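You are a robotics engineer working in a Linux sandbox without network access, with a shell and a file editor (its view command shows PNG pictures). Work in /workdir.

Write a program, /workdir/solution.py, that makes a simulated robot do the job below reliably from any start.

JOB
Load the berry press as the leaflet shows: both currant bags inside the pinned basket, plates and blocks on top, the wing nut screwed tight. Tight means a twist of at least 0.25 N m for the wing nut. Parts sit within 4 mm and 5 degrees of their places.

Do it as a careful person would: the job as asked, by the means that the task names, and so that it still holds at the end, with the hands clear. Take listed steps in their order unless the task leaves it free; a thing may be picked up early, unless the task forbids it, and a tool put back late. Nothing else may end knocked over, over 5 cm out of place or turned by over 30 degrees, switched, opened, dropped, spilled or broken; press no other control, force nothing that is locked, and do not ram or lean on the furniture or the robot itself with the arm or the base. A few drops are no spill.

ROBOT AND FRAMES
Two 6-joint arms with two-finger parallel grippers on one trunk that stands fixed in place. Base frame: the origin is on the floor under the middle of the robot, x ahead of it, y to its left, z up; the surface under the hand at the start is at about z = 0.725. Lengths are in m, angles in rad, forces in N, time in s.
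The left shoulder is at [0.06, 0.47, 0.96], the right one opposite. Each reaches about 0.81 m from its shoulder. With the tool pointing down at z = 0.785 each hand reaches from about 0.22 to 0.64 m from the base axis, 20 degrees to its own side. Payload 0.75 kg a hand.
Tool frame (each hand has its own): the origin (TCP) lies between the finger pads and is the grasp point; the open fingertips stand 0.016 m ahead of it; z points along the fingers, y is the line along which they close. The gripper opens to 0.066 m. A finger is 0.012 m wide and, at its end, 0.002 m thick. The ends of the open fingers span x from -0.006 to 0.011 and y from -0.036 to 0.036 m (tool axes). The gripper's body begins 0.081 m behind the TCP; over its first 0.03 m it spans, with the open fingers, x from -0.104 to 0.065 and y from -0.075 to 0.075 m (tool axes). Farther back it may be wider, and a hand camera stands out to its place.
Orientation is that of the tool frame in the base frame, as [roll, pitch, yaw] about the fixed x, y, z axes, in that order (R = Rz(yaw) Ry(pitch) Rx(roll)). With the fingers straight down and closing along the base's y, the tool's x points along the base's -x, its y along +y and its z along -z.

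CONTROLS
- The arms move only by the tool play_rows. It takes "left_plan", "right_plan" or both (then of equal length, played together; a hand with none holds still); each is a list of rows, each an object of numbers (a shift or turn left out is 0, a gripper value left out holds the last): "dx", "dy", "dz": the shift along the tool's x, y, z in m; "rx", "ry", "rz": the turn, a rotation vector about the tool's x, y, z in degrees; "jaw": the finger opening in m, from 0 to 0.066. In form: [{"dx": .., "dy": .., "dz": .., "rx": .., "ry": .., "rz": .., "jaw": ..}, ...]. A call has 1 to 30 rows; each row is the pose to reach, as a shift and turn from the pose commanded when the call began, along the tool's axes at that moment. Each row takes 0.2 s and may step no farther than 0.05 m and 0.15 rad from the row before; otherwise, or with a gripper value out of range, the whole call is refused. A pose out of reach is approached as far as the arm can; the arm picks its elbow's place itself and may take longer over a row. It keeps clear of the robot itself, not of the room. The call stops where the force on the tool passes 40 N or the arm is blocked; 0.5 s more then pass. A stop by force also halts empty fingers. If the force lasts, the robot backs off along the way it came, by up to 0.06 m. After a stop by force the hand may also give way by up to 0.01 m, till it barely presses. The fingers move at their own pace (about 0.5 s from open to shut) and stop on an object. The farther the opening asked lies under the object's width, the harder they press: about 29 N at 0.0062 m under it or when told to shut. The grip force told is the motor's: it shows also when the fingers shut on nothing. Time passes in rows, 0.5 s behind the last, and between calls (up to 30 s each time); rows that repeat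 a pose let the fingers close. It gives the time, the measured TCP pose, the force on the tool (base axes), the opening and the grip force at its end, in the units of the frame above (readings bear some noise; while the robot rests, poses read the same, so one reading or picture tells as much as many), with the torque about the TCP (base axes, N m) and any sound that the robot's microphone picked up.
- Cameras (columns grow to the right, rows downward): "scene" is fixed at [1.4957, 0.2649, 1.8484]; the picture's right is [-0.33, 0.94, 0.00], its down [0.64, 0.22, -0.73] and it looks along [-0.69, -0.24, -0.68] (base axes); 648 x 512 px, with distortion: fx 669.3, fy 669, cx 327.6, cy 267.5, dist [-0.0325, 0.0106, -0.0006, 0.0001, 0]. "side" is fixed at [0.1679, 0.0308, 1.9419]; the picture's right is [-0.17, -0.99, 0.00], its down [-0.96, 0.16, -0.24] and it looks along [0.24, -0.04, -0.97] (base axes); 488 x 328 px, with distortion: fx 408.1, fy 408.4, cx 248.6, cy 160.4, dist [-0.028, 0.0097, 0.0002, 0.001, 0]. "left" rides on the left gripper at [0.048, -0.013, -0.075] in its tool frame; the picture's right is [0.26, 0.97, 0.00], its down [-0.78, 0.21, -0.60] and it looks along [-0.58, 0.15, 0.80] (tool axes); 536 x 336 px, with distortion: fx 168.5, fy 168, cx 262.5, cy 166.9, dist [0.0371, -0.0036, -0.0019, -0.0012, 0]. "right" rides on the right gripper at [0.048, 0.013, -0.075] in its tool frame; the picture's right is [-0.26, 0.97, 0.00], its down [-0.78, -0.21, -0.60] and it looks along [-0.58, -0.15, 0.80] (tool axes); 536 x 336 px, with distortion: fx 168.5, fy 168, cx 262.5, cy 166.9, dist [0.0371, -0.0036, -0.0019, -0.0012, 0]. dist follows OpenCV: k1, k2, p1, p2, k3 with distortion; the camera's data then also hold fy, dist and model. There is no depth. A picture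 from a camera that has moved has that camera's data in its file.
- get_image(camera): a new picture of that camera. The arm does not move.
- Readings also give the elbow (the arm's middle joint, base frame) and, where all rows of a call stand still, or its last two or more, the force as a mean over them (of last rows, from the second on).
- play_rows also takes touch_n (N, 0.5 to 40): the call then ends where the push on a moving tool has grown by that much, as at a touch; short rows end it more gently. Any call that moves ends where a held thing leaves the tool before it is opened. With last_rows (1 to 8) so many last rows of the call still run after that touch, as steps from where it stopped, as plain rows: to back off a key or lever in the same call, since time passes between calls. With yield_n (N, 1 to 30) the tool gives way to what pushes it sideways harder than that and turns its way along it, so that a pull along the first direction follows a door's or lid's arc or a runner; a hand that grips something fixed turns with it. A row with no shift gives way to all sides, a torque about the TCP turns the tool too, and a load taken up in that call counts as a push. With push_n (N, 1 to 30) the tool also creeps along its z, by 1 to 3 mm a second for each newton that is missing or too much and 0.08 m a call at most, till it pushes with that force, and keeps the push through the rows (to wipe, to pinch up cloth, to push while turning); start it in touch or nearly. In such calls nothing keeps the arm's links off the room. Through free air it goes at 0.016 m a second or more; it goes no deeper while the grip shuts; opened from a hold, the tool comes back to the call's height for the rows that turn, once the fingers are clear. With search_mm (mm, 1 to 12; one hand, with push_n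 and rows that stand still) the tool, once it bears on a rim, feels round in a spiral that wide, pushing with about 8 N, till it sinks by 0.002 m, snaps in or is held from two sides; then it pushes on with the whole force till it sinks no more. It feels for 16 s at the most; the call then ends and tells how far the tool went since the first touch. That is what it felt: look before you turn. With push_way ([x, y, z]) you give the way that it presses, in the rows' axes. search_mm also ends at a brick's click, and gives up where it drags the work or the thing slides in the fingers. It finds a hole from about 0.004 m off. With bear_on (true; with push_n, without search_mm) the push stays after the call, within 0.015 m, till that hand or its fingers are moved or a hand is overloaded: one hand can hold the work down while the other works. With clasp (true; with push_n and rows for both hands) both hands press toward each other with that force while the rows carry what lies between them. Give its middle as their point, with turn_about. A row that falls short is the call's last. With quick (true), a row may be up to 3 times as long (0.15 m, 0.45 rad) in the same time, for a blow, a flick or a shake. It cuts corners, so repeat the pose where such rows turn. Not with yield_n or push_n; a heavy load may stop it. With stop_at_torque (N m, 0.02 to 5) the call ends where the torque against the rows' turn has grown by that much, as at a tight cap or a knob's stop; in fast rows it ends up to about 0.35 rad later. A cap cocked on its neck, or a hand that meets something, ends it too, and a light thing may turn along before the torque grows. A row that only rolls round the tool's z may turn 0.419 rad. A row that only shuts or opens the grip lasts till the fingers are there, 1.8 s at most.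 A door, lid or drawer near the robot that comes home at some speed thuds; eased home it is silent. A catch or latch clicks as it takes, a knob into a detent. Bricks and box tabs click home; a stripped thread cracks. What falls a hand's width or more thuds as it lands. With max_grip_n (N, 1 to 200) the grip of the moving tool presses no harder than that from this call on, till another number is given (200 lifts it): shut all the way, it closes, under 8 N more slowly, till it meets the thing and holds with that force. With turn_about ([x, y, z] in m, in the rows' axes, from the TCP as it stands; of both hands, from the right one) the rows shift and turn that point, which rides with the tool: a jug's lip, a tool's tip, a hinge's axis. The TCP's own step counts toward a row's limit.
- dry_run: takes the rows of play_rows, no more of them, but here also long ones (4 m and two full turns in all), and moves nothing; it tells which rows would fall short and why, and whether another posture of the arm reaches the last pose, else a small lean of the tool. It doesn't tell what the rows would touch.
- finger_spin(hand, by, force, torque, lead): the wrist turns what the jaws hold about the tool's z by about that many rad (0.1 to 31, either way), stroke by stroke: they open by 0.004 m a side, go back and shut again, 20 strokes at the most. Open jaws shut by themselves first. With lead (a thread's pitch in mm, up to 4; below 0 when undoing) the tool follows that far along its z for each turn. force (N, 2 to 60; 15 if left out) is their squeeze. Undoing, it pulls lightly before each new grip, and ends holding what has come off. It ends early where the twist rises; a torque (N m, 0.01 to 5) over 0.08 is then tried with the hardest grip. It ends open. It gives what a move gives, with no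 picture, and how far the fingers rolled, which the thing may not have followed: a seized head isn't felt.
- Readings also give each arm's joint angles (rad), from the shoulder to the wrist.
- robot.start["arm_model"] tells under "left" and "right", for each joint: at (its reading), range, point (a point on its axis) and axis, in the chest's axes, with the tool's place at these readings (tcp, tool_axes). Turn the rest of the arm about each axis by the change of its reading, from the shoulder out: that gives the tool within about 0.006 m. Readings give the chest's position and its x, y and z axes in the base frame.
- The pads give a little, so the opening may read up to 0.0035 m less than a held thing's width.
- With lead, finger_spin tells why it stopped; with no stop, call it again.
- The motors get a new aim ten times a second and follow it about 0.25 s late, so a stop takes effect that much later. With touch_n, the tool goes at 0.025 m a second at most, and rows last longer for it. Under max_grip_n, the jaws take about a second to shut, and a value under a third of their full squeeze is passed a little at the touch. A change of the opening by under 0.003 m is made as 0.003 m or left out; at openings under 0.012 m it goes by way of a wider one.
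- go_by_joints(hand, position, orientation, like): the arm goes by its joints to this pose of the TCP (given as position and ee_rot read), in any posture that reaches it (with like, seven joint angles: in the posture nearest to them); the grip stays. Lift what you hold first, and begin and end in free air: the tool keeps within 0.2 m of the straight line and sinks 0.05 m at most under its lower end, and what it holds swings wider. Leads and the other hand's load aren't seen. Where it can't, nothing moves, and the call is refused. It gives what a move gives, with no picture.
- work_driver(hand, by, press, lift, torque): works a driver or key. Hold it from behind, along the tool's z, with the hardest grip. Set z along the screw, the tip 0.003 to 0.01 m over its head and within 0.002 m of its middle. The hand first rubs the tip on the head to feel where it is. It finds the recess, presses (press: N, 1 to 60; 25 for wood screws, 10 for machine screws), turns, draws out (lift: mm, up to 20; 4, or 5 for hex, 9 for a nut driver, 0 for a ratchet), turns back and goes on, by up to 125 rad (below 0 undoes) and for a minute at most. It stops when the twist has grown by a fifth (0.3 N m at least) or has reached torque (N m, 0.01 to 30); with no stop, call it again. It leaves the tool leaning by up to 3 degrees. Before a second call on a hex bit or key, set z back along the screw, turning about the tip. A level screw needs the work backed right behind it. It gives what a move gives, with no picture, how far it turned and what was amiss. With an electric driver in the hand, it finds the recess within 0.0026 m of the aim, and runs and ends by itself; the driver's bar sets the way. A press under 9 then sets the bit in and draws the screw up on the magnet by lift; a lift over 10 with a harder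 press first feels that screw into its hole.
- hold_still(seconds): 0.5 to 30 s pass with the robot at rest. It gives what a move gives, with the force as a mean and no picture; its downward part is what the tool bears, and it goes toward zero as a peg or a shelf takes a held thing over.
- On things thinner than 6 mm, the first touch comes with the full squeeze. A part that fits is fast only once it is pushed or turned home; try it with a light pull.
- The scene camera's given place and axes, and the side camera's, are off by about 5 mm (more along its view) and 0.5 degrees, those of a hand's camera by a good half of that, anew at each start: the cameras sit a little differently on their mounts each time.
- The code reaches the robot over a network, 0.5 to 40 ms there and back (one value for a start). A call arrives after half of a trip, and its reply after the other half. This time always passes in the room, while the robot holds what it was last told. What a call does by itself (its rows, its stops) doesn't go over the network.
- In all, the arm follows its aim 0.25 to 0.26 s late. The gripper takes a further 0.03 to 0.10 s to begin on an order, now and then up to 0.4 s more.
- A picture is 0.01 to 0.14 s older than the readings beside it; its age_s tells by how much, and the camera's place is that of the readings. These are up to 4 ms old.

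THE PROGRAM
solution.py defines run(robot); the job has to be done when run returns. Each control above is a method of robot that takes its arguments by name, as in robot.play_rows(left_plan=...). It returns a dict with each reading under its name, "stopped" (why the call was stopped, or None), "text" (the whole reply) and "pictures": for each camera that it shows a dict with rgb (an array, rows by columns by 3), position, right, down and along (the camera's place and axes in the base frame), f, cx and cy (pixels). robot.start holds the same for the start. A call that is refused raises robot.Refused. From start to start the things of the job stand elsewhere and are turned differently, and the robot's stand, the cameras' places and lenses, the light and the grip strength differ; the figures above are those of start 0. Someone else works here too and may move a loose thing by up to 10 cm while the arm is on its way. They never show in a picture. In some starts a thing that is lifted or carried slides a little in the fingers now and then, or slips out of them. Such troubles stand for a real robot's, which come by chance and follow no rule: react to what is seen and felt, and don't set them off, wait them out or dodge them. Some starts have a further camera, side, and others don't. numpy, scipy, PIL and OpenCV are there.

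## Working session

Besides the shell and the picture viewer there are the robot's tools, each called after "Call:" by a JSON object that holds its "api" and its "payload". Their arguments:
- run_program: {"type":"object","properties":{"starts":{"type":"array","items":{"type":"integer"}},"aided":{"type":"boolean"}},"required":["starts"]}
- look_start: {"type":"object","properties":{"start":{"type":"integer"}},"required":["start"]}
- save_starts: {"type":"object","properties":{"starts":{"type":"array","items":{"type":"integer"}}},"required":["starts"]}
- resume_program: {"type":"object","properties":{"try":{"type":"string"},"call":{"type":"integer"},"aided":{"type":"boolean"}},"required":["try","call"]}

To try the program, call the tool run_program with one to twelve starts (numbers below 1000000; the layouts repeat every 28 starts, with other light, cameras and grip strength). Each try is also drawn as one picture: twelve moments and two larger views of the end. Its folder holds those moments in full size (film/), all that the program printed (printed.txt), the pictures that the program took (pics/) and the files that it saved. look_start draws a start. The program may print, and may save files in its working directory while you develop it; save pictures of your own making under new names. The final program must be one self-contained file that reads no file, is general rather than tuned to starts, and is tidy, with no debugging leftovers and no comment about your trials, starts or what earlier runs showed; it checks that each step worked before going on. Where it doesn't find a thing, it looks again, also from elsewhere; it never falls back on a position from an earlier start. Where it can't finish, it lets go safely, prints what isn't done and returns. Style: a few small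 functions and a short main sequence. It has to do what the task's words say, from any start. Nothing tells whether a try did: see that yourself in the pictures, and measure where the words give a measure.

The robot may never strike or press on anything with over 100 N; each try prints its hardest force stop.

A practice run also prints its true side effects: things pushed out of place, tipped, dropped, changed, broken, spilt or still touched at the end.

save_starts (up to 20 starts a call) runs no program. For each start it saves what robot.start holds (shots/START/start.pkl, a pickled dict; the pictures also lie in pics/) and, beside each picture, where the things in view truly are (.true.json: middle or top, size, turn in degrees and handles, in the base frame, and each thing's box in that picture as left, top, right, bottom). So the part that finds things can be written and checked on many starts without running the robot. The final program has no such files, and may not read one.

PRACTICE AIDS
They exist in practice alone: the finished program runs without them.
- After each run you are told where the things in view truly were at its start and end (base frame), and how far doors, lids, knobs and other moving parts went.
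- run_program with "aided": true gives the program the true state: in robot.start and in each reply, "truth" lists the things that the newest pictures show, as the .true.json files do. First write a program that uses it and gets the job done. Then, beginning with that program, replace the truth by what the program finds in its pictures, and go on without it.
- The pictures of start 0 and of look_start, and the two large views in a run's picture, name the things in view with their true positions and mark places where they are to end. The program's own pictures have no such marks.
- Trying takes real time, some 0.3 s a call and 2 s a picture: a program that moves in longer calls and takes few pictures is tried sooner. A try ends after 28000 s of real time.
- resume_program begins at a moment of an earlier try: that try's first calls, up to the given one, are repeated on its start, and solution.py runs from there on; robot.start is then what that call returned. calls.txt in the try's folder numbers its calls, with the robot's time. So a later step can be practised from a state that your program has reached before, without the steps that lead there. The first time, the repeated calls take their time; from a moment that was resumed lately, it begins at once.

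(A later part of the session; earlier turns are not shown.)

```bash
cd /workdir; cat src/d_world.py src/e_arm.py
```

```text
# ---------------------------------------------------------------- where things are

COUNTS = dict(press=1, leaflet=1, black=1, green=1, bag=2, holder=1, plate=2, block=2, nut=1, pin=2)
WOBBLE = spread(1.5, .4)
ON_TABLE = spread((20, 20, .3), (.2, .2, 15))
GOOD_FIT = dict(press=.42, leaflet=.35, black=.4, green=.4, bag=.45, holder=.5, plate=.45, block=.5, nut=.45, pin=.4)
# Changes of pose that leave a thing looking much the same, to be tried in stages.
STAVES = [[turn(z=k * 15.2 * DEG) for k in range(-2, 3)]]
LOOKALIKES = dict(press=[[turn(z=a * DEG) for a in angles] for angles in (range(0, 180, 12), range(0, 360, 60))],
                  black=STAVES, green=STAVES, pin=[[np.eye(4), shift(z=.102) @ turn(x=np.pi)]])


def resting(kind):
    """How a thing rests on the table, with its middle over the origin."""
    mesh = SHAPES[kind]
    T = turn(x=90 * DEG * (kind == "pin")) @ pose(-mesh.middle)
    return shift(z=-min(apply(T, mesh.cloud)[:, 2].min(), T[2, 3])) @ T


Hint = namedtuple("Hint", "weight kind spot")
Find = namedtuple("Find", "score gain kind T whole")


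class Thing:
    def __init__(self, kind, slot):
        self.kind, self.mesh, self.slot = kind, SHAPES[kind], slot
        self.T = None
        self.fit, self.clear = None, False
        self.loose = kind != "leaflet"

    @property
    def middle(self):
        return apply(self.T, self.mesh.middle[None])[0]

    def slop(self, view):
        """The covariance of what flaws of the model and of the picture do to one fit."""
        way = self.middle - view.T[:3, 3]
        L = lever(self.T[:3, 3], self.middle)
        shifts = (way @ way) * (np.outer(way, way) * (.002 / self.mesh.bulk) ** 2 + np.eye(3) * .001 ** 2)
        doubt = block_diag(shifts, np.eye(3) * (.4 * DEG + norm(way) * .002 / self.mesh.bulk) ** 2)
        return L @ doubt @ L.T * dict(bag=6, leaflet=400).get(self.kind, 1)


class World:
    """The poses of all things and the errors of the arms' readings, in one Kalman filter."""

    def __init__(self, robot, arms):
        self.robot, self.arms = robot, arms
        kinds = [kind for kind, count in COUNTS.items() for _ in range(count)]
        self.things = [Thing(kind, slice(24 + 6 * k, 30 + 6 * k)) for k, kind in enumerate(kinds)]
        self.P = np.eye(24 + 6 * len(kinds))
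        self.hints, self.placed, self.extent = [], {}, None
        for k, arm in enumerate(arms):
            arm.slot, arm.seen = slice(12 * k, 12 * k + 12), arm.read
            # The joints' offsets nearly cancel at the tool, in the middle of its workspace.
            S = arm.sway(shift(.5, .2 * arm.side, TABLE + .1) @ DOWN)[:3, :6] / (3 * MM)
            self.P[arm.slot, arm.slot] = block_diag(inv(np.eye(6) / (3 * DEG) ** 2 + S.T @ S), np.diag(WOBBLE ** 2))

    def known(self, *kinds):
        return [t for t in self.things if t.T is not None and (not kinds or t.kind in kinds)]

    def missing(self):
        return [t for t in self.things if t.T is None]

    def loosen(self, node, T, scatter, frame=None):
        """Adds doubt about a pose: scatter holds in the axes and about the origin of frame."""
        frame = pose(T[:3, 3]) if frame is None else frame
        L = lever(T[:3, 3], frame[:3, 3]) @ np.kron(np.eye(2), frame[:3, :3]) * scatter
        self.P[node.slot, node.slot] += L @ L.T

    def put(self, thing, T, scatter, frame=None):
        thing.T = T
        self.P[thing.slot] = self.P[:, thing.slot] = 0
        self.loosen(thing, T, scatter, frame)

    def doubt(self, arm):
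        """The covariance of the tool's pose."""
        S = arm.sway(arm.read)
        return S @ self.P[arm.slot, arm.slot] @ S.T

    def bodies(self, arm, things):
        return [(t.mesh, t.T) for t in things] + finger_bodies(arm.true, arm.width)

    def predict(self, arm):
        """Takes the arm's way since its last picture into account."""
        way = gap(arm.read, arm.seen)
        far = min(norm(way[:3]) / .25 + norm(way[3:]) / 1.5, 1.5)
        kept, wobble, A = .96 * np.exp(-far), slice(arm.slot.start + 6, arm.slot.stop), np.eye(len(self.P))
        arm.errors[6:] *= kept
        A[wobble] *= kept
        if arm.load:
            A[arm.load.slot, arm.load.slot] = np.kron(np.eye(2), rot(way[3:]))
        self.P = A @ self.P @ A.T
        self.P[wobble, wobble] += np.diag(WOBBLE ** 2) * (1 - kept ** 2)
        if arm.load:
            arm.load.T = arm.true @ arm.in_hand
        for thing in self.known():
            self.loosen(thing, thing.T, spread((.3, .3, .03), (.03, .03, .3)))
        arm.seen = arm.read
        return far

    def correct(self, arm, view, things, step):
        arm.errors += step[arm.slot]
        view.T = arm.true @ arm.mount
        if arm.load:
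            arm.load.T = arm.true @ arm.in_hand
        for thing in things:
            thing.T = nudge(thing.T, step[thing.slot])
        if arm.load:
            arm.in_hand = inv(arm.true) @ arm.load.T

    def update(self, arm, view, coarse=False, slid=False):
        """Lays the known things' edges on the picture, and notes how well each one fits."""
        things, prior = self.known(), inv(self.P)
        view.T = arm.true @ arm.mount
        total, S = np.zeros(len(prior)), arm.sway(arm.read)
        if coarse:
            render, doubt = Render(view, self.bodies(arm, things)), self.doubt(arm)
            fixed = [k for k, t in enumerate(things) if t is not arm.load]
            step = render.search(fixed, np.sqrt(np.diag(doubt)) + spread(1.5, .2), arm.true[:3, 3], 700)
            total[arm.slot] = -self.P[arm.slot, arm.slot] @ S.T @ np.linalg.solve(doubt, step)
            if slid:
                step = render.search([things.index(arm.load)], spread(2.5, 4), arm.true[:3, 3])
                total[arm.load.slot] = lever(arm.load.T[:3, 3], arm.true[:3, 3]) @ step
            self.correct(arm, view, things, total)
        for reach, blurs in ROUNDS:
            render = Render(view, self.bodies(arm, things))
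            edges = {t: render.edges(k) for k, t in enumerate(things)}
            edges = {t: e.scan(reach) for t, e in edges.items() if len(e.uv) >= LEAST_EDGES}
            for blur in blurs:
                H, b, shares = prior.copy(), -prior @ total, {}
                for thing, edge in edges.items():
                    A = np.zeros((6, len(b)))
                    A[:, thing.slot] = np.eye(6)
                    if thing is not arm.load:
                        A[:, arm.slot] = -lever(thing.T[:3, 3], arm.read[:3, 3]) @ S
                    part, pull, shares[thing] = edge.pull(thing.T, blur)
                    K = A.T @ inv(np.eye(6) + part @ thing.slop(view)) * (slid or thing is not arm.load)
                    H += K @ part @ A
                    b += K @ pull
                step = np.linalg.solve(H, b)
                total += step
                self.correct(arm, view, things, step)
        self.P = inv(H)
        for k, thing in enumerate(things):
            thing.fit = shares[thing] * render.likeness(k) ** .5 if thing in shares else None
            thing.clear = thing in shares and render.shown(k) > .7 and near(view, thing.middle)

    def look(self, arm, anew=()):
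        """Takes a picture, brings everything up to date with it, and looks anew for what does not fit."""
        view, far, load = arm.picture(), self.predict(arm), arm.load
        slid = load is not None and (load.kind == "pin" or arm.imprint is None or shifted(view, arm.imprint))
        if slid:
            self.loosen(load, load.T, spread((2, 1, 2), (2, 4, 2)) * (.3 + min(far, .7) if load.kind == "pin" else 1), arm.true)
        self.update(arm, view, far > .25 or slid, slid)
        if slid:
            render = Render(view, self.bodies(arm, [load]))
            mask = cv2.dilate((render.body[render.face] == 0).astype("u1"), np.ones((5, 5)))
            arm.imprint = view.relief() * mask * render.free
        doubtful = {t: (t.T, t.middle) for t in self.known()
                    if t.loose and t is not arm.load and (t in anew or t.clear and t.fit < .85 * GOOD_FIT[t.kind])}
        for thing in doubtful:
            thing.T = None
        self.discover(arm, view, [(thing.kind, [T]) for thing, (T, _) in doubtful.items()])
        for thing, (T, spot) in doubtful.items():
            if thing.T is None and (thing.fit or 0) > .7 * GOOD_FIT[thing.kind] and not self.taken(spot):
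                thing.T = T
            elif thing.T is None:
                self.hints.append(Hint(2, thing.kind, spot))
        return view

    def taken(self, spot):
        """Whether a known thing is at this spot or covers it."""
        ways = [apply(t.T, t.mesh.cloud) - spot for t in self.known() if t.kind != "leaflet"]
        return (any(norm((spot - t.middle)[:2]) < .02 for t in self.known())
                or any(((norm(way[:, :2], axis=1) < .003) & (way[:, 2] > .01)).sum() for way in ways))

    def identify(self, arm, view, kind, guesses):
        """The best fit of a thing of this kind, starting from some guesses of its pose."""
        mesh, others = SHAPES[kind], self.bodies(arm, self.known())
        lean = np.sqrt(np.diag(self.doubt(arm))[3:5].max()) / DEG

        def attempt(start):
            part = view.window(apply(start, mesh.middle[None])[0], mesh.radius)
            scatter = np.maximum(settled(kind, start)[1] / 2, spread((0, 0, 1 + 2 * lean), (lean, lean, 12)))
            T, score = fit(part, mesh, start, scatter, others)
            render = Render(part, [(mesh, T)] + others)
            whole = render.shown(0) > (.15 if kind == "leaflet" else .7)
            return Find(score, render.gain(0), kind, T, whole)

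        best = max(map(attempt, guesses), key=attrgetter("score"), default=Find(0, 0, kind, None, False))
        for changes in LOOKALIKES.get(kind, ()) if best.score > .15 else ():
            best = max((attempt(best.T @ change) for change in changes), key=attrgetter("score"))
        return best

    def unexplained(self, arm, view):
        """The tint, against the table's, of what no known thing covers; and what the fingers leave free."""
        render = Render(view, self.bodies(arm, self.known()))
        mask = render.free & (cv2.dilate((render.face > 0).astype("u1"), np.ones((3, 3))) == 0)
        return (view.tint - tint((1, 1, 1))) * mask[..., None], render.free

    def candidates(self, arm, view, kind):
        """Groups of poses at which the view may show a thing of this kind that is not known yet."""
        if kind == "leaflet":
            bodies = self.bodies(arm, self.known())
            behind = [flat(p.T[0, 3] + .2, p.T[1, 3], 0) for p in self.known("press")]
            return [[nudge(T, Render(view, [(SHAPES[kind], T)] + bodies).search(
                [0], spread((40, 60, 0), (0, 0, 7)), T[:3, 3], 1000))] for T in behind if near(view, T[:3, 3])]
        contrast, free = self.unexplained(arm, view)
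        return ([matches(view, contrast, kind, spot) for spot in spots(view, contrast, free, kind)]
                + [propped(view, t.T) for t in self.known("holder") if kind == "pin" and near(view, t.middle)])

    def discover(self, arm, view, leads=()):
        """Searches a view for things whose place is not known. What explains most of a spot gets it."""
        kinds = [kind for kind in COUNTS if any(t.kind == kind for t in self.missing())]
        leads = [*leads] + [(kind, guesses) for kind in kinds for guesses in self.candidates(arm, view, kind)]
        finds = [self.identify(arm, view, *lead) for lead in leads]
        claimed, count = [], len(self.known())
        for find in sorted(finds, key=lambda find: -find.gain * find.score):
            wanted = [t for t in self.missing() if t.kind == find.kind]
            if find.score < .6 * GOOD_FIT[find.kind] or not wanted:
                continue
            spot = apply(find.T, SHAPES[find.kind].middle[None])[0]
            if self.taken(spot) or any(norm(spot - other) < .03 for other in claimed):
                continue
            claimed.append(spot)
            if find.whole and find.score > GOOD_FIT[find.kind]:
                self.put(wanted[0], *settled(find.kind, find.T))
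            else:
                self.hints.append(Hint(find.score / GOOD_FIT[find.kind], find.kind, spot))
        if len(self.known()) > count:
            self.update(arm, view)


def shifted(view, imprint):
    """Whether the edges of an earlier picture fit better somewhere else than where they were."""
    match = cv2.matchTemplate(np.pad(view.relief(), 30), imprint, cv2.TM_CCORR)
    return match[30, 30] < .85 * match.max()


def near(view, point):
    """Whether the view looks down on a point steeply enough to tell what lies there."""
    way = point - view.T[:3, 3]
    return norm(way[:2]) < -way[2]


def spots(view, contrast, free, kind):
    """Places, with table round them, whose colour suggests a thing of this kind."""
    mesh, cell = SHAPES[kind], .005
    grid = table_grid(cell, apply(resting(kind), mesh.middle[None])[0, 2])
    colour, plain = np.array(COLOURS[MATERIALS[mesh.material[0]]]), (contrast ** 2).sum(2)
    miss = [((contrast + tint((1, 1, 1)) - painted(colour, np.array(up))) ** 2).sum(2) for up in (0, 1)]
    alike = (np.minimum(*miss) < np.minimum(plain, .1)).astype("f4")
    blur = .45 * mesh.bulk / cell
    blobs = cv2.GaussianBlur(pick(alike, view.project(grid))[..., 0], (0, 0), blur)
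    peaks = (blobs == cv2.dilate(blobs, np.ones((2 * int(2 * blur) + 1,) * 2))) & (blobs > .15)
    a, found = np.arange(0, 360, 15) * DEG, []
    for spot in grid[peaks][np.argsort(-blobs[peaks])]:
        ring = view.project(spot + min(mesh.radius + .01, .12) * np.c_[np.cos(a), np.sin(a), 0 * a])
        shown = lookup(free, ring)
        if near(view, spot) and shown.mean() > .4 and (lookup(plain, ring)[shown] < .1).mean() > (.5 * (kind != "press")):
            found.append(spot)
    return found[:4]


def matches(view, contrast, kind, spot):
    """The three poses of a thing near a spot whose colours best explain the picture."""
    mesh, rest, found = SHAPES[kind], resting(kind), []
    part = view.window(spot, mesh.radius)
    left, top = (view.K - part.K)[:2, 2].round().astype(int)
    seen = contrast[top:, left:][:part.valid.shape[0], :part.valid.shape[1]]
    slack = int(min(seen.shape[:2]) * .2) + 1
    seen = cv2.copyMakeBorder(seen, *[slack] * 4, cv2.BORDER_CONSTANT, value=0)
    for yaw in np.arange(0, dict(press=15, block=180, holder=180, nut=180).get(kind, 360), 15) * DEG:
        T = flat(*spot[:2], yaw) @ rest
        middle = apply(T, mesh.middle[None])[0]
        render = Render(part, [(mesh, T)])
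        drawn = (render.colour - render.colour[0])[render.face]
        _, best, _, where = cv2.minMaxLoc(2 * cv2.matchTemplate(seen, drawn, cv2.TM_CCORR) - (drawn ** 2).sum())
        ray = part.T[:3, :3] @ inv(part.K) @ np.r_[part.project(middle[None])[0] + where - slack, 1]
        found.append((best, pose(part.T[:3, 3] + ray * (middle[2] - part.T[2, 3]) / ray[2] - middle) @ T))
    return [T for best, T in sorted(found, key=lambda match: -match[0])[:3] if best > 0]


def propped(view, holder):
    """Poses of a pin that leans on the holder's edge and has its head where the picture is yellowest."""
    poses = np.array([holder @ turn(z=side * 90 * DEG) @ shift(along * MM, out * MM) @ turn(x=25 * DEG)
                      for side, (out, width) in enumerate(((47, 45), (67, 25)) * 2) for along in range(-width, width + 1, 4)])
    yellow = pick(view.tint, view.project(apply(poses, SHAPES["pin"].middle[None])))[:, 0] @ [0, -1, 1]
    return [poses[k] for k in np.argsort(-yellow)[:3] if yellow[k] > .3]


def settled(kind, T):
    """The pose of rest on the table that is nearest to T, and the doubt about it. A propped pin stays as it is."""
    if kind == "pin" and T[2, 2] > .5:
        return T, spread((20, 20, 2), 15)
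    rest, middle = resting(kind), apply(T, SHAPES[kind].middle[None])[0]
    R = T[:3, :3] @ rest[:3, :3].T
    return flat(*middle[:2], np.arctan2(R[1, 0] - R[0, 1], R[0, 0] + R[1, 1])) @ rest, ON_TABLE


# ---------------------------------------------------------------- arms

def eased(rows):
    """Shares of a way that takes about that many rows at full pace, and begins and ends gently."""
    t = np.linspace(0, 1, int(1.5 * rows) + 3)[1:]
    return np.sin(t * np.pi / 2) ** 2


def straight(start, end, pace=0.03):
    step = gap(end, start)
    return [nudge(start, step * t) for t in eased(max(norm(step[:3]) / pace, norm(step[3:]) / 0.1))]


def wiggle(T, reach):
    """Poses that spiral out from T, sideways and in heading, and back again."""
    t = np.linspace(0, 1, 28)[1:]
    size, a = reach * np.minimum(1, 4 * np.minimum(t, 1 - t)), 6 * np.pi * t
    return [nudge(T, step) for step in np.c_[np.cos(a), np.sin(a), 0 * a, 0 * a, 0 * a, .6 * np.sin(a * 2 / 3)]
            * size[:, None] * spread(1, 1)] if reach else []


class Arm:
    """One arm: kinematics, and moves that make up for the friction in its joints."""

    LOWEST = np.array([-2.0, -0.3, 0.33, -2.2, 0.25, -2.95])
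    HIGHEST = np.array([2.0, 2.2, 2.5, 2.2, 2.1, 2.95])
    LAG = np.array([[-.13, .25, -.8, -.2, -.2, -.2], [.13, 2.65, .05, .2, .2, .2]]) * DEG
    LAG_RANGE = np.array([.15, .6, .6, .2, .3, .2]) * DEG

    def __init__(self, robot, name):
        model = robot.start["arm_model"][name]
        shoulder, elbow, wrist = np.array(model["point"])[[1, 3, 5]]
        self.robot, self.name = robot, name
        self.side = np.sign(shoulder[1])
        self.shoulder = shoulder + robot.start["chest position"]
        self.upper, self.fore, self.hand = norm([elbow - shoulder, wrist - elbow, model["tcp"] - wrist], axis=1)
        self.lag = self.LAG.copy()
        self.jaw = OPEN
        self.errors = np.zeros(12)  # Offsets of the six joints, and a nudge of the tool for all else.
        self.mounts, self.mount, self.grey = [], None, np.full(3, 140, "f4")
        self.load = self.in_hand = self.imprint = None
        self.note(robot.start)
        self.sent = self.read

    @property
    def true(self):
        """Where the tool really is, as far as the pictures tell."""
        return self.reached(self.joints(self.read))

    def picture(self):
        """Takes a picture. The first few also serve to find out how the camera sits on the hand."""
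        view = View(self.robot.get_image(camera=self.name)["pictures"][self.name], self.grey)
        self.grey = view.grey
        if len(self.mounts) < 7:
            self.mounts.append(camera_mount(copy(view), self.read, self.width))
            self.mount = nudge(self.mounts[0], np.median([gap(m, self.mounts[0]) for m in self.mounts], 0))
        return view

    def joints(self, T):
        """Azimuth, lift, elbow bend, forearm roll, wrist pitch and spin for tool poses."""
        a, b = self.upper, self.fore
        wrist = T[..., :3, 3] - self.hand * T[..., :3, 2] - self.shoulder
        far = norm(wrist, axis=-1)
        azimuth = np.arctan2(wrist[..., 1], wrist[..., 0])
        bend = np.arccos(((far ** 2 - a * a - b * b) / (2 * a * b)).clip(-1, 1))
        lift = np.arcsin(wrist[..., 2] / far) + np.arctan2(b * np.sin(bend), a + b * np.cos(bend))
        forearm = Rotation.from_euler("ZY", np.stack([azimuth, bend - lift], -1)).inv().as_matrix()
        G = forearm @ T[..., :3, :3] @ rot((0, -np.pi / 2, 0))
        return np.stack([azimuth, lift, bend, np.arctan2(G[..., 1, 0], -G[..., 2, 0]),
                         np.arccos(G[..., 0, 0].clip(-1, 1)), np.arctan2(G[..., 0, 1], G[..., 0, 2])], -1)

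    def tool(self, q):
        azimuth = rot((0, 0, q[0]))
        forearm = azimuth @ rot((0, q[2] - q[1], 0))
        R = forearm @ Rotation.from_euler("XYX", q[3:]).as_matrix() @ rot((0, np.pi / 2, 0))
        elbow = self.shoulder + self.upper * azimuth @ [np.cos(q[1]), 0, np.sin(q[1])]
        return pose(elbow + self.fore * forearm[:, 0] + self.hand * R[:, 2], R)

    def reached(self, readings):
        return nudge(self.tool(readings + self.errors[:6]), self.errors[6:])

    def readings(self, T):
        """What the joints read with the tool at these true poses, or as near to them as it reaches."""
        return self.joints(self.within_reach(nudge(T, -self.errors[6:]))) - self.errors[:6]

    def sway(self, T):
        """How each of the errors nudges the tool at a pose."""
        q = self.joints(T)
        return np.c_[np.transpose([gap(self.tool(q + 1e-5 * e), self.tool(q)) / 1e-5 for e in np.eye(6)]), np.eye(6)]

    def within_reach(self, T):
        """Draws poses in toward the shoulder where the elbow would be nearly straight."""
        wrist = T[..., :3, 3] - self.hand * T[..., :3, 2] - self.shoulder
        longest = (self.upper + self.fore) * np.cos(self.LOWEST[2] / 2)
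        share = np.sqrt(longest ** 2 - wrist[..., 2:] ** 2) / norm(wrist[..., :2], axis=-1, keepdims=True)
        T = T.copy()
        T[..., :2, 3] -= wrist[..., :2] * (1 - share).clip(0)
        return T

    def margin(self, T):
        """How far (rad) the joints stay from their limits with the tool at these true poses."""
        q = self.joints(T) - self.errors[:6]
        return np.minimum(q - self.LOWEST, self.HIGHEST - q).min(-1)

    def note(self, reply):
        rotation = Rotation.from_euler("xyz", reply[self.name + "_ee_rot"]).as_matrix()
        self.read = pose(reply[self.name + "_position"], rotation)
        self.width = reply[self.name + "_width"]
        self.reply = reply

    def jump(self, T):
        """Goes to a pose by the joints, which also makes the commanded pose known."""
        angles = Rotation.from_matrix(T[:3, :3]).as_euler("xyz")
        self.note(self.robot.go_by_joints(hand=self.name, position=T[:3, 3].tolist(), orientation=angles.tolist()))
        self.sent = T

    def play(self, aims, **guard):
        """Commands these poses one after the other, in rows short enough for the robot."""
        poses = [self.sent]
        for aim in aims:
            last, step = poses[-1], gap(aim, poses[-1])
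            count = int(max(norm(step[:3]) / 0.048, norm(step[3:]) / 0.145)) + 1
            poses += [nudge(last, step * (k + 1) / count) for k in range(count)]
        for first in range(1, len(poses), 30):
            steps = [gap(inv(self.sent) @ T, np.eye(4)) / spread(1000, 1) for T in poses[first:first + 30]]
            rows = [dict(zip(("dx", "dy", "dz", "rx", "ry", "rz"), step.tolist()), jaw=self.jaw) for step in steps]
            self.note(self.robot.play_rows(**{self.name + "_plan": rows}, **guard))
            self.sent = poses[first + len(rows) - 1]
            if self.reply["stopped"] or norm(gap(self.sent, self.read)[:3]) > .08:
                reason = self.reply["stopped"] or "it fell short"
                self.jump(self.read)
                raise Trouble(f"the {self.name} arm was stopped: {reason}")

    def follow(self, path, free=True, **guard):
        """Leads the tool through poses. Each joint is commanded ahead by its lag for the way that it moves.

        The shoulder's lag grows with the reach. In free air, what is left of the error corrects the lags.
        """
        at, aim, way, aims = self.joints(self.read), self.joints(self.sent), np.full(6, -1), []
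        for q, T in zip(self.readings(np.array(path)), path):
            moves, lag = np.abs(q - at) > 0.05 * DEG, self.lag.copy()
            lag[:, 1] *= .4 + 1.2 * norm((T[:3, 3] - self.shoulder)[:2])
            way = np.where(moves, q > at, way)
            aim = np.where(moves, q + lag[way, range(6)], aim)
            at = np.where(moves, q, at)
            aims.append(self.tool(aim))
        self.play(aims + aims[-1:], **guard)
        if free:
            moved = np.flatnonzero(way >= 0)
            self.lag[way[moved], moved] += 0.3 * (at - self.joints(self.read))[moved]
            self.lag = self.lag.clip(self.LAG - self.LAG_RANGE, self.LAG + self.LAG_RANGE)

    def line(self, goal, pace=0.02, free=True):
        self.follow(straight(self.true, goal, pace), free)

    def grip(self, opening):
        self.jaw = float(np.clip(opening, 0, OPEN))
        self.play([self.sent] * 3)
```

```bash
cd /workdir; cat src/f_plan.py src/g_grasp.py src/h_move.py
```

```text
# ---------------------------------------------------------------- ways through the room

# Boxes round the hand in the tool frame: hand camera, rail, camera bracket, wrist.
HAND = Mesh.cover(MM * np.concatenate([box(28, 71, -30, 30, -92, -55), box(-41, 41, -79, 79, -116, -65),
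                                       box(-119, -30, -27, 27, -142, -85), box(-45, 45, -41, 41, -240, -110)]), .012)
FINGER_SKIN = Mesh.cover(FINGERS[1].quads, .005)
PAD = np.array([3.4, 0, 11]) * MM


def hand_points(opening):
    finger = FINGER_SKIN + [0, opening / 2, 0]
    return np.concatenate([HAND, finger, finger * [1, -1, 1]])


class Terrain:
    """The height of what stands on and round the table, seen from above."""

    CELL, CORNER = .0015, np.array([0, -.75])

    def __init__(self, world, without=()):
        self.heights, self.widened = np.full((700, 1000), TABLE - .003, "f4"), {}
        self.heights[:int(.18 / self.CELL)] = .835  # The robot's platform.
        self.heights[:, int(1.42 / self.CELL):] = 2  # The wall on the left.
        for thing in world.known():
            if thing not in without:
                points = apply(thing.T, thing.mesh.skin)
                np.maximum.at(self.heights, self.cells(points), points[:, 2].astype("f4"))

    def cells(self, points):
        index = ((points[..., :2] - self.CORNER) / self.CELL).astype(int)
        return index[..., 0].clip(0, 699), index[..., 1].clip(0, 999)

    def room(self, tools, points, margin):
        """How far points of the hand, at these poses, stay above everything within a margin round them."""
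        if margin not in self.widened:
            disk = cv2.getStructuringElement(cv2.MORPH_ELLIPSE, (2 * round(margin / self.CELL) + 1,) * 2)
            self.widened[margin] = cv2.dilate(self.heights, disk)
        points = apply(tools, points)
        return (points[..., 2] - self.widened[margin][self.cells(points)]).min(-1)


def route(world, arm, goal):
    """Tool poses that lead to the goal: straight up as far as need be, across, and straight down."""
    start, terrain = arm.true, Terrain(world, [arm.load])
    points = [hand_points(arm.jaw), hand_points(arm.width)] + ([apply(arm.in_hand, arm.load.mesh.cloud)] if arm.load else [])
    for height in np.arange(min(start[2, 3], goal[2, 3]), TABLE + .36, .02):
        first, last = ends = [shift(z=max(height - T[2, 3], 0)) @ T for T in (start, goal)]
        a, b = arm.readings(np.array(ends))
        rows = max(np.abs(b - a).max() / .11, norm((last - first)[:3, 3]) / .035)
        across = [arm.reached(a + (b - a) * t) for t in eased(rows)]
        if terrain.room(np.array([first] + across), np.concatenate(points), .025).min() > .02:
            break
    return straight(start, first) + across + straight(last, goal)


def travel(world, arm, goal):
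    for other in world.arms:
        if other is not arm and norm((other.true - home(other))[:3, 3]) > .05:
            other.follow(route(world, other, home(other)))
    arm.follow(route(world, arm, goal))


def home(arm):
    return shift(.28, .44 * arm.side, TABLE + .3) @ DOWN


def strain(arm, tools):
    """A cost for the arm's posture at tool poses; infinite out of reach."""
    margin = arm.margin(tools)
    return np.where(margin > .03, (1 - margin / .3).clip(0) ** 2, np.inf)


def view_of(world, point, distance, arms=None, yaw=0.0):
    """Takes the best placed arm to where its camera looks down on a point, turned by about yaw, and looks."""
    angles = DEG * np.array(list(product(range(-90, 91, 30), range(-40, 21, 10), range(-30, 31, 15))))
    tools = np.tile(np.eye(4), (len(angles), 1, 1))
    tools[:, :3, :3] = Rotation.from_euler("ZYX", angles + [yaw, 0, 0]).as_matrix()
    tools = pose(point) @ tools @ DOWN @ shift(x=-.01, z=-distance)
    costs = (angles ** 2 * [.3, 3, 3]).sum(1) + (.03 - Terrain(world).room(tools, hand_points(OPEN), .025)).clip(0) * 1e3
    arms = arms or world.arms
    costs = np.array([costs + strain(arm, tools) for arm in arms])
    which, k = np.unravel_index(costs.argmin(), costs.shape)
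    if costs[which, k] > 10:
        return view_of(world, point, distance + .04, arms, yaw) if distance < .35 else None
    arms[which].jaw = OPEN
    travel(world, arms[which], tools[k])
    return arms[which]


# ---------------------------------------------------------------- grasps

# tool is a pose in the thing's frame. Rough grasps serve only to shift a thing on the table.
Grasp = namedtuple("Grasp", "tool width cost rough")
Option = namedtuple("Option", "cost arm grasp where spare")
Move = namedtuple("Move", "cost thing arm grasp spare where seat")
NO_MOVE, RELAY_COST = Move(np.inf, *[None] * 6), 1.5


def grasps(width, contacts, leans=range(-45, 46, 5), skews=(0,), rough=False):
    """Contacts are x, y, z (mm), the turn of the closing line from the thing's y (degrees), and a cost."""
    return [Grasp(pose(np.array(point) * MM) @ turn(z=(yaw + flip) * DEG) @ DOWN @ turn(y=lean * DEG)
                  @ turn(x=skew * DEG) @ pose(-PAD), width * MM, cost + (skew / 12) ** 2, rough or skew != 0)
            for *point, yaw, cost in contacts for flip in (0, 180) for lean in leans for skew in skews]


def on_arc(radius, height, angles, cost):
    return [(-radius * np.sin(a * DEG), radius * np.cos(a * DEG), height, a, (a / cost) ** 2) for a in angles]


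SKEWED = dict(leans=range(-40, 41, 20), skews=(-24, -16, -8, 8, 16, 24))
HALF_GRASPS = grasps(8, on_arc(61, 86, np.arange(-3, 4) * 15.2, 35))
GRASPS = dict(
    bag=grasps(43, [(x, 31 - x * x / 220, 55, -x / 2, (x / 20) ** 2) for x in range(-24, 25, 6)])
    + grasps(43, [(0, 31, 52, 0, 0)], **SKEWED),
    black=HALF_GRASPS,
    green=HALF_GRASPS,
    plate=grasps(14, [(x, 29, 22, 0, (x / 30) ** 2) for x in range(-30, 31, 6)])
    + grasps(18, [(0, 29, 35, 90, 1)], rough=True) + grasps(14, [(0, 29, 25, 0, 0)], **SKEWED),
    block=grasps(22, [(0, y, 17, 90, (y / 30) ** 2) for y in range(-30, 31, 6)])
    + grasps(22, [(0, 0, 17, 90, 0)], **SKEWED),
    nut=grasps(31, [(0, 0, 25, a, (a / 60) ** 2) for a in (-30, -15, 0, 15, 30)])
    + grasps(31, [(0, 0, 27, 0, 0)], **SKEWED),
    pin=grasps(16, [(0, 0, 52, 90, 0)], [0, -15, -30, -45, -49, -53, -57, -61, -65])
    + grasps(16, [(0, 0, 51, 90, 0)], [*range(-130, -49, 10), *range(50, 131, 10)], range(-18, 19, 6), True)
    + grasps(6, [(0, 0, z, 90, 1) for z in (22, 32)], [*range(-120, -59, 15), *range(60, 121, 15)], rough=True))
SPARE, TIGHT_SPARE = 16 * MM, 5 * MM


def posture_cost(arm, tools):
    return strain(arm, tools) + .5 * (np.arccos(-tools[..., 2, 2].clip(-1, 1)) / (40 * DEG)) ** 2


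def crowding(terrain, tools, opening):
    """A cost for how near the hand comes to things on its way down to tool poses."""
    points = hand_points(opening)
    return np.select([terrain.room(tools, points, margin) < least for margin, least in
                      ((.0015, 0), (.003, .001), (.0045, .002), (.0075, .003))], [np.inf, 1.5, .6, .2], 0)


def options(world, thing, poses, taking, usable=None):
    """The ways to take a thing from these poses, or to seat it at them; the cheapest first."""
    terrain, found = Terrain(world, [thing]), []
    usable = [g for g in usable or GRASPS[thing.kind] if taking or not g.rough]
    for width, group in groupby(usable, attrgetter("width")):
        group = list(group)
        for T, arm, spare in product(poses, world.arms, (SPARE, SPARE / 2) if taking else (TIGHT_SPARE,)):
            tools = T @ np.array([g.tool for g in group])
            costs = posture_cost(arm, tools) + strain(arm, shift(z=.04) @ tools) + .8 * (spare == SPARE / 2)
            within = np.flatnonzero(costs < np.inf)
            costs[within] += crowding(terrain, tools[within], width + spare)
            found += [Option(cost + g.cost / 2, arm, g, T, spare) for cost, g in zip(costs, group) if cost < np.inf]
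    return sorted(found, key=attrgetter("cost"))


def free_spots(world, thing, keep_out):
    """Poses of rest on the table with room all round."""
    others = np.concatenate([keep_out] + [apply(t.T, t.mesh.cloud)[:, :2] for t in world.known() if t is not thing])
    tree, rest, grid = cKDTree(others), resting(thing.kind), table_grid(.03)[..., :2].reshape(-1, 2)
    poses = np.array([flat(*spot, yaw * DEG) @ rest for spot in grid[tree.query(grid)[0] > .03] for yaw in range(0, 360, 20)])
    points = apply(poses, thing.mesh.cloud[::len(thing.mesh.cloud) // 80])[..., :2]
    low, high = world.extent
    inside = ((points > low) & (points < high)).all((1, 2))
    return poses[inside][tree.query(points[inside], distance_upper_bound=.02)[0].min(1) > .02]


def stopover(world, thing, picks, places=(), keep_out=np.empty((0, 2))):
    """The best move to a free spot of the table from which one of the places can be served."""
    if not picks:
        return NO_MOVE
    spots, terrain = free_spots(world, thing, keep_out), Terrain(world, [thing])
    legs = [varied(ends) for ends in (picks, places) if ends]
    costs = [np.array([o.cost + posture_cost(o.arm, spots @ o.grasp.tool) for o in ends]) for ends in legs]
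    total = sum(c.min(0) for c in costs) + 3 * norm(spots[:, :2, 3] - thing.T[:2, 3], axis=1)
    moves = [NO_MOVE]
    for k in np.argsort(total)[:200]:
        ends = [ends[c[:, k].argmin()] for ends, c in zip(legs, costs)]
        extra = sum(crowding(terrain, spots[k] @ o.grasp.tool, o.grasp.width + SPARE) for o in ends)
        moves.append(Move(total[k] + extra, thing, ends[0].arm, ends[0].grasp, ends[0].spare, spots[k], None))
    return min(moves, key=attrgetter("cost"))


def varied(found):
    """The best few options of each arm, each grasp once."""
    best = {(o.arm, id(o.grasp)): o for o in found[::-1]}
    ranked = sorted(best.values(), key=attrgetter("cost"))
    return [o for arm in {o.arm for o in ranked} for o in [o for o in ranked if o.arm is arm][:10]]


def plan(world, thing, seats):
    """The best next move of a thing toward one of the seats, each given as a function that tells its pose."""
    poses = [seat() for seat in seats]
    picks, places = options(world, thing, [thing.T], True), options(world, thing, poses, False)
    if not picks or not places:
        return NO_MOVE
    taking, seat_of = {(o.arm, id(o.grasp)): o for o in picks[::-1]}, dict(zip(map(id, poses), seats))
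    moves = [NO_MOVE] + [Move(pick.cost + o.cost, thing, o.arm, o.grasp, pick.spare, o.where, seat_of[id(o.where)])
                         for o in places if (pick := taking.get((o.arm, id(o.grasp))))]
    if min(move.cost for move in moves) > picks[0].cost + places[0].cost + RELAY_COST:
        move = stopover(world, thing, picks, places)
        moves.append(move._replace(cost=move.cost + RELAY_COST))
    return min(moves, key=attrgetter("cost"))


# ---------------------------------------------------------------- finding and carrying

SURVEY = ((.47, .03), (.27, .06), (.27, .38), (.42, .36), (.56, .38), (.7, .4), (.64, .14))
# The way into a seat, in mm. First points in the air: the height over the seat, the distance kept from the
# spindle, and how well to hit the point. Then heights at which the part may catch.
WAYS_IN = dict(bag=(((90, 14, 6), (28, 3, 3), (13, 0, 1.5)), (-2,)),
               black=(((108, 3, 5), (82, 0, 1.5)), (62, 40, 18, -3)),
               green=(((110, 5, 4), (82, 0, 1.5)), (62, 40, 18, 5, -3)),
               pin=(((62, 0, 3), (46, 0, 1.2)), (33, 18, -3)),
               plate=(((62, 12, 5), (43, 2, 3), (33, 0, 1.2)), (21, 9, -4)),
               block=(((38, 10, 5), (21, 1, 3), (11, 0, 1.2)), (-3,)),
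               nut=(((28, 0, 3), (12, 0, 1)), (-3,)))
ONTO_TABLE = (((30, 0, 9), (10, 0, 6)), (-2,))


def look_at(world, point, distance, arms=None, anew=(), yaw=0.0):
    arm = view_of(world, np.array(point), distance, arms, yaw)
    if arm:
        world.look(arm, anew)


def survey(world):
    for arm in world.arms:
        arm.jump(home(arm))
    for arm, (x, y) in product(world.arms, SURVEY):
        look_at(world, (x, y * arm.side, TABLE), .3, [arm])
    search(world)
    points = np.concatenate([apply(t.T, t.mesh.cloud)[:, :2] for t in world.known() if t.loose])
    world.extent = points.min(0), points.max(0)


def search(world):
    """Looks about until all places are known: first where something is suspected, then all over the table."""
    spots, seen = [(x, y, TABLE) for y in (.1, .3, .5, -.1, -.3, -.5) for x in (.25, .37, .49, .61, .73)], []
    while wanted := {t.kind for t in world.missing() if t.loose}:
        hints = [hint for hint in world.hints if hint.kind in wanted and not world.taken(hint.spot)
                 and all(norm(hint.spot - spot) > .03 for spot in seen)]
        if hints and len(seen) < 15:
            seen.append(max(hints, key=attrgetter("weight")).spot)
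            look_at(world, seen[-1], .2)
        elif spots:
            look_at(world, spots.pop(0), .25, yaw=.6 * (-1) ** len(spots))
        else:
            raise Trouble("not found: " + ", ".join(sorted(wanted)))
    world.hints.clear()


def inspect(world, thing):
    """Looks at a thing from near by, and makes sure of its pose."""
    look_at(world, thing.middle, .11 + thing.mesh.radius, anew=[thing])
    search(world)


def take(world, move):
    arm, thing, grasp = move.arm, move.thing, move.grasp
    arm.jaw = min(grasp.width + move.spare, OPEN)
    start = thing.T
    travel(world, arm, shift(z=.05) @ start @ grasp.tool)
    for height in (.018, 0):
        world.look(arm)
        if thing.T is None or (thing.fit or 0) < .6 * GOOD_FIT[thing.kind] or norm(gap(thing.T, start)[:3]) > .012:
            raise Trouble(f"the {thing.kind} is not where it was")
        arm.line(shift(z=height) @ thing.T @ grasp.tool, free=height > 0)
    if norm(gap(arm.true, thing.T @ grasp.tool)[:3]) > .006:
        raise Trouble(f"the fingers did not get round the {thing.kind}")
    arm.grip(0)
    if not -.007 < arm.width - grasp.width < .005:
        raise Trouble(f"the {thing.kind} is not well between the fingers")
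    arm.load, arm.in_hand, arm.imprint = thing, inv(arm.true) @ thing.T, None


def lower(world, arm, goal, way):
    """Leads the load down to its goal, watching it, and wiggles it where it catches. Tells whether it got there."""
    mesh, press = arm.load.mesh, world.known("press")[0]
    foot, (over, inside) = mesh.cloud[mesh.cloud[:, 2] < .004], way

    def tool(height, out=0):
        away = (apply(goal(), mesh.middle[None])[0] - press.T[:3, 3]) * [1, 1, 0]
        return pose(away / (norm(away) + 1e-9) * out * MM) @ shift(z=height * MM) @ goal() @ inv(arm.in_hand)

    def miss(*point):
        return (apply(arm.true @ arm.in_hand, foot) - apply(tool(*point) @ arm.in_hand, foot)) / MM

    travel(world, arm, tool(*over[0][:2]))
    world.look(arm)
    for *point, tolerance in over:
        for attempt in range(5):
            if norm(miss(*point) * [1, 1, .3], axis=1).max() < tolerance * (1 + attempt / 4):
                break
            arm.line(tool(*point), .012)
            world.look(arm)
    for height in inside:
        for reach in (0, 1.5, 2.5, 3.5):
            arm.follow(straight(arm.true, tool(height), .01) + wiggle(tool(height), reach), free=False)
            world.look(arm)
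            if miss(max(height, -.5))[:, 2].mean() < 3.5:
                break
        else:
            return False
    return True


def let_go(world, arm):
    """Opens the fingers as far as there is room, and draws the hand up."""
    thing, terrain = arm.load, Terrain(world, [arm.load])
    arm.load = None
    openings = [o for o in arm.width + MM * np.array([22, 17, 13, 10]) if terrain.room(arm.true, hand_points(o), .002) > 0]
    arm.grip(max(openings + [arm.width + .008, .014]))
    if thing:
        world.loosen(thing, thing.T, spread(1.5, 2))
    arm.line(shift(z=.05) @ arm.true, free=False)


def carry(world, move):
    """Takes a thing and sets it down, in its seat or on the table."""
    take(world, move)
    move.arm.line(shift(z=.03) @ move.arm.true)
    world.look(move.arm)
    goal, way = (move.seat, WAYS_IN[move.thing.kind]) if move.seat else (lambda: move.where, ONTO_TABLE)
    if not any(lower(world, move.arm, goal, way) for _ in range(2)):
        raise Trouble(f"the {move.thing.kind} does not go down into its place")
    move.thing.loose = move.seat is None
    let_go(world, move.arm)
    world.look(move.arm)


def recover(world):
    """After trouble: sets a load that is still held down on the table, and clears the hands."""
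    for arm in world.arms:
        thing = arm.load
        if thing and arm.width < .002:
            world.hints.append(Hint(2, thing.kind, np.r_[thing.middle[:2], TABLE]))
            thing.T = arm.load = None
        elif thing:
            held = Option(0, arm, Grasp(inv(arm.in_hand), arm.width, 0, True), None, TIGHT_SPARE)
            spot = stopover(world, thing, [held]).where
            if spot is not None:
                lower(world, arm, lambda: spot, ONTO_TABLE)
        if arm.true[2, 3] < TABLE + .25:
            let_go(world, arm)
        arm.load = None
```

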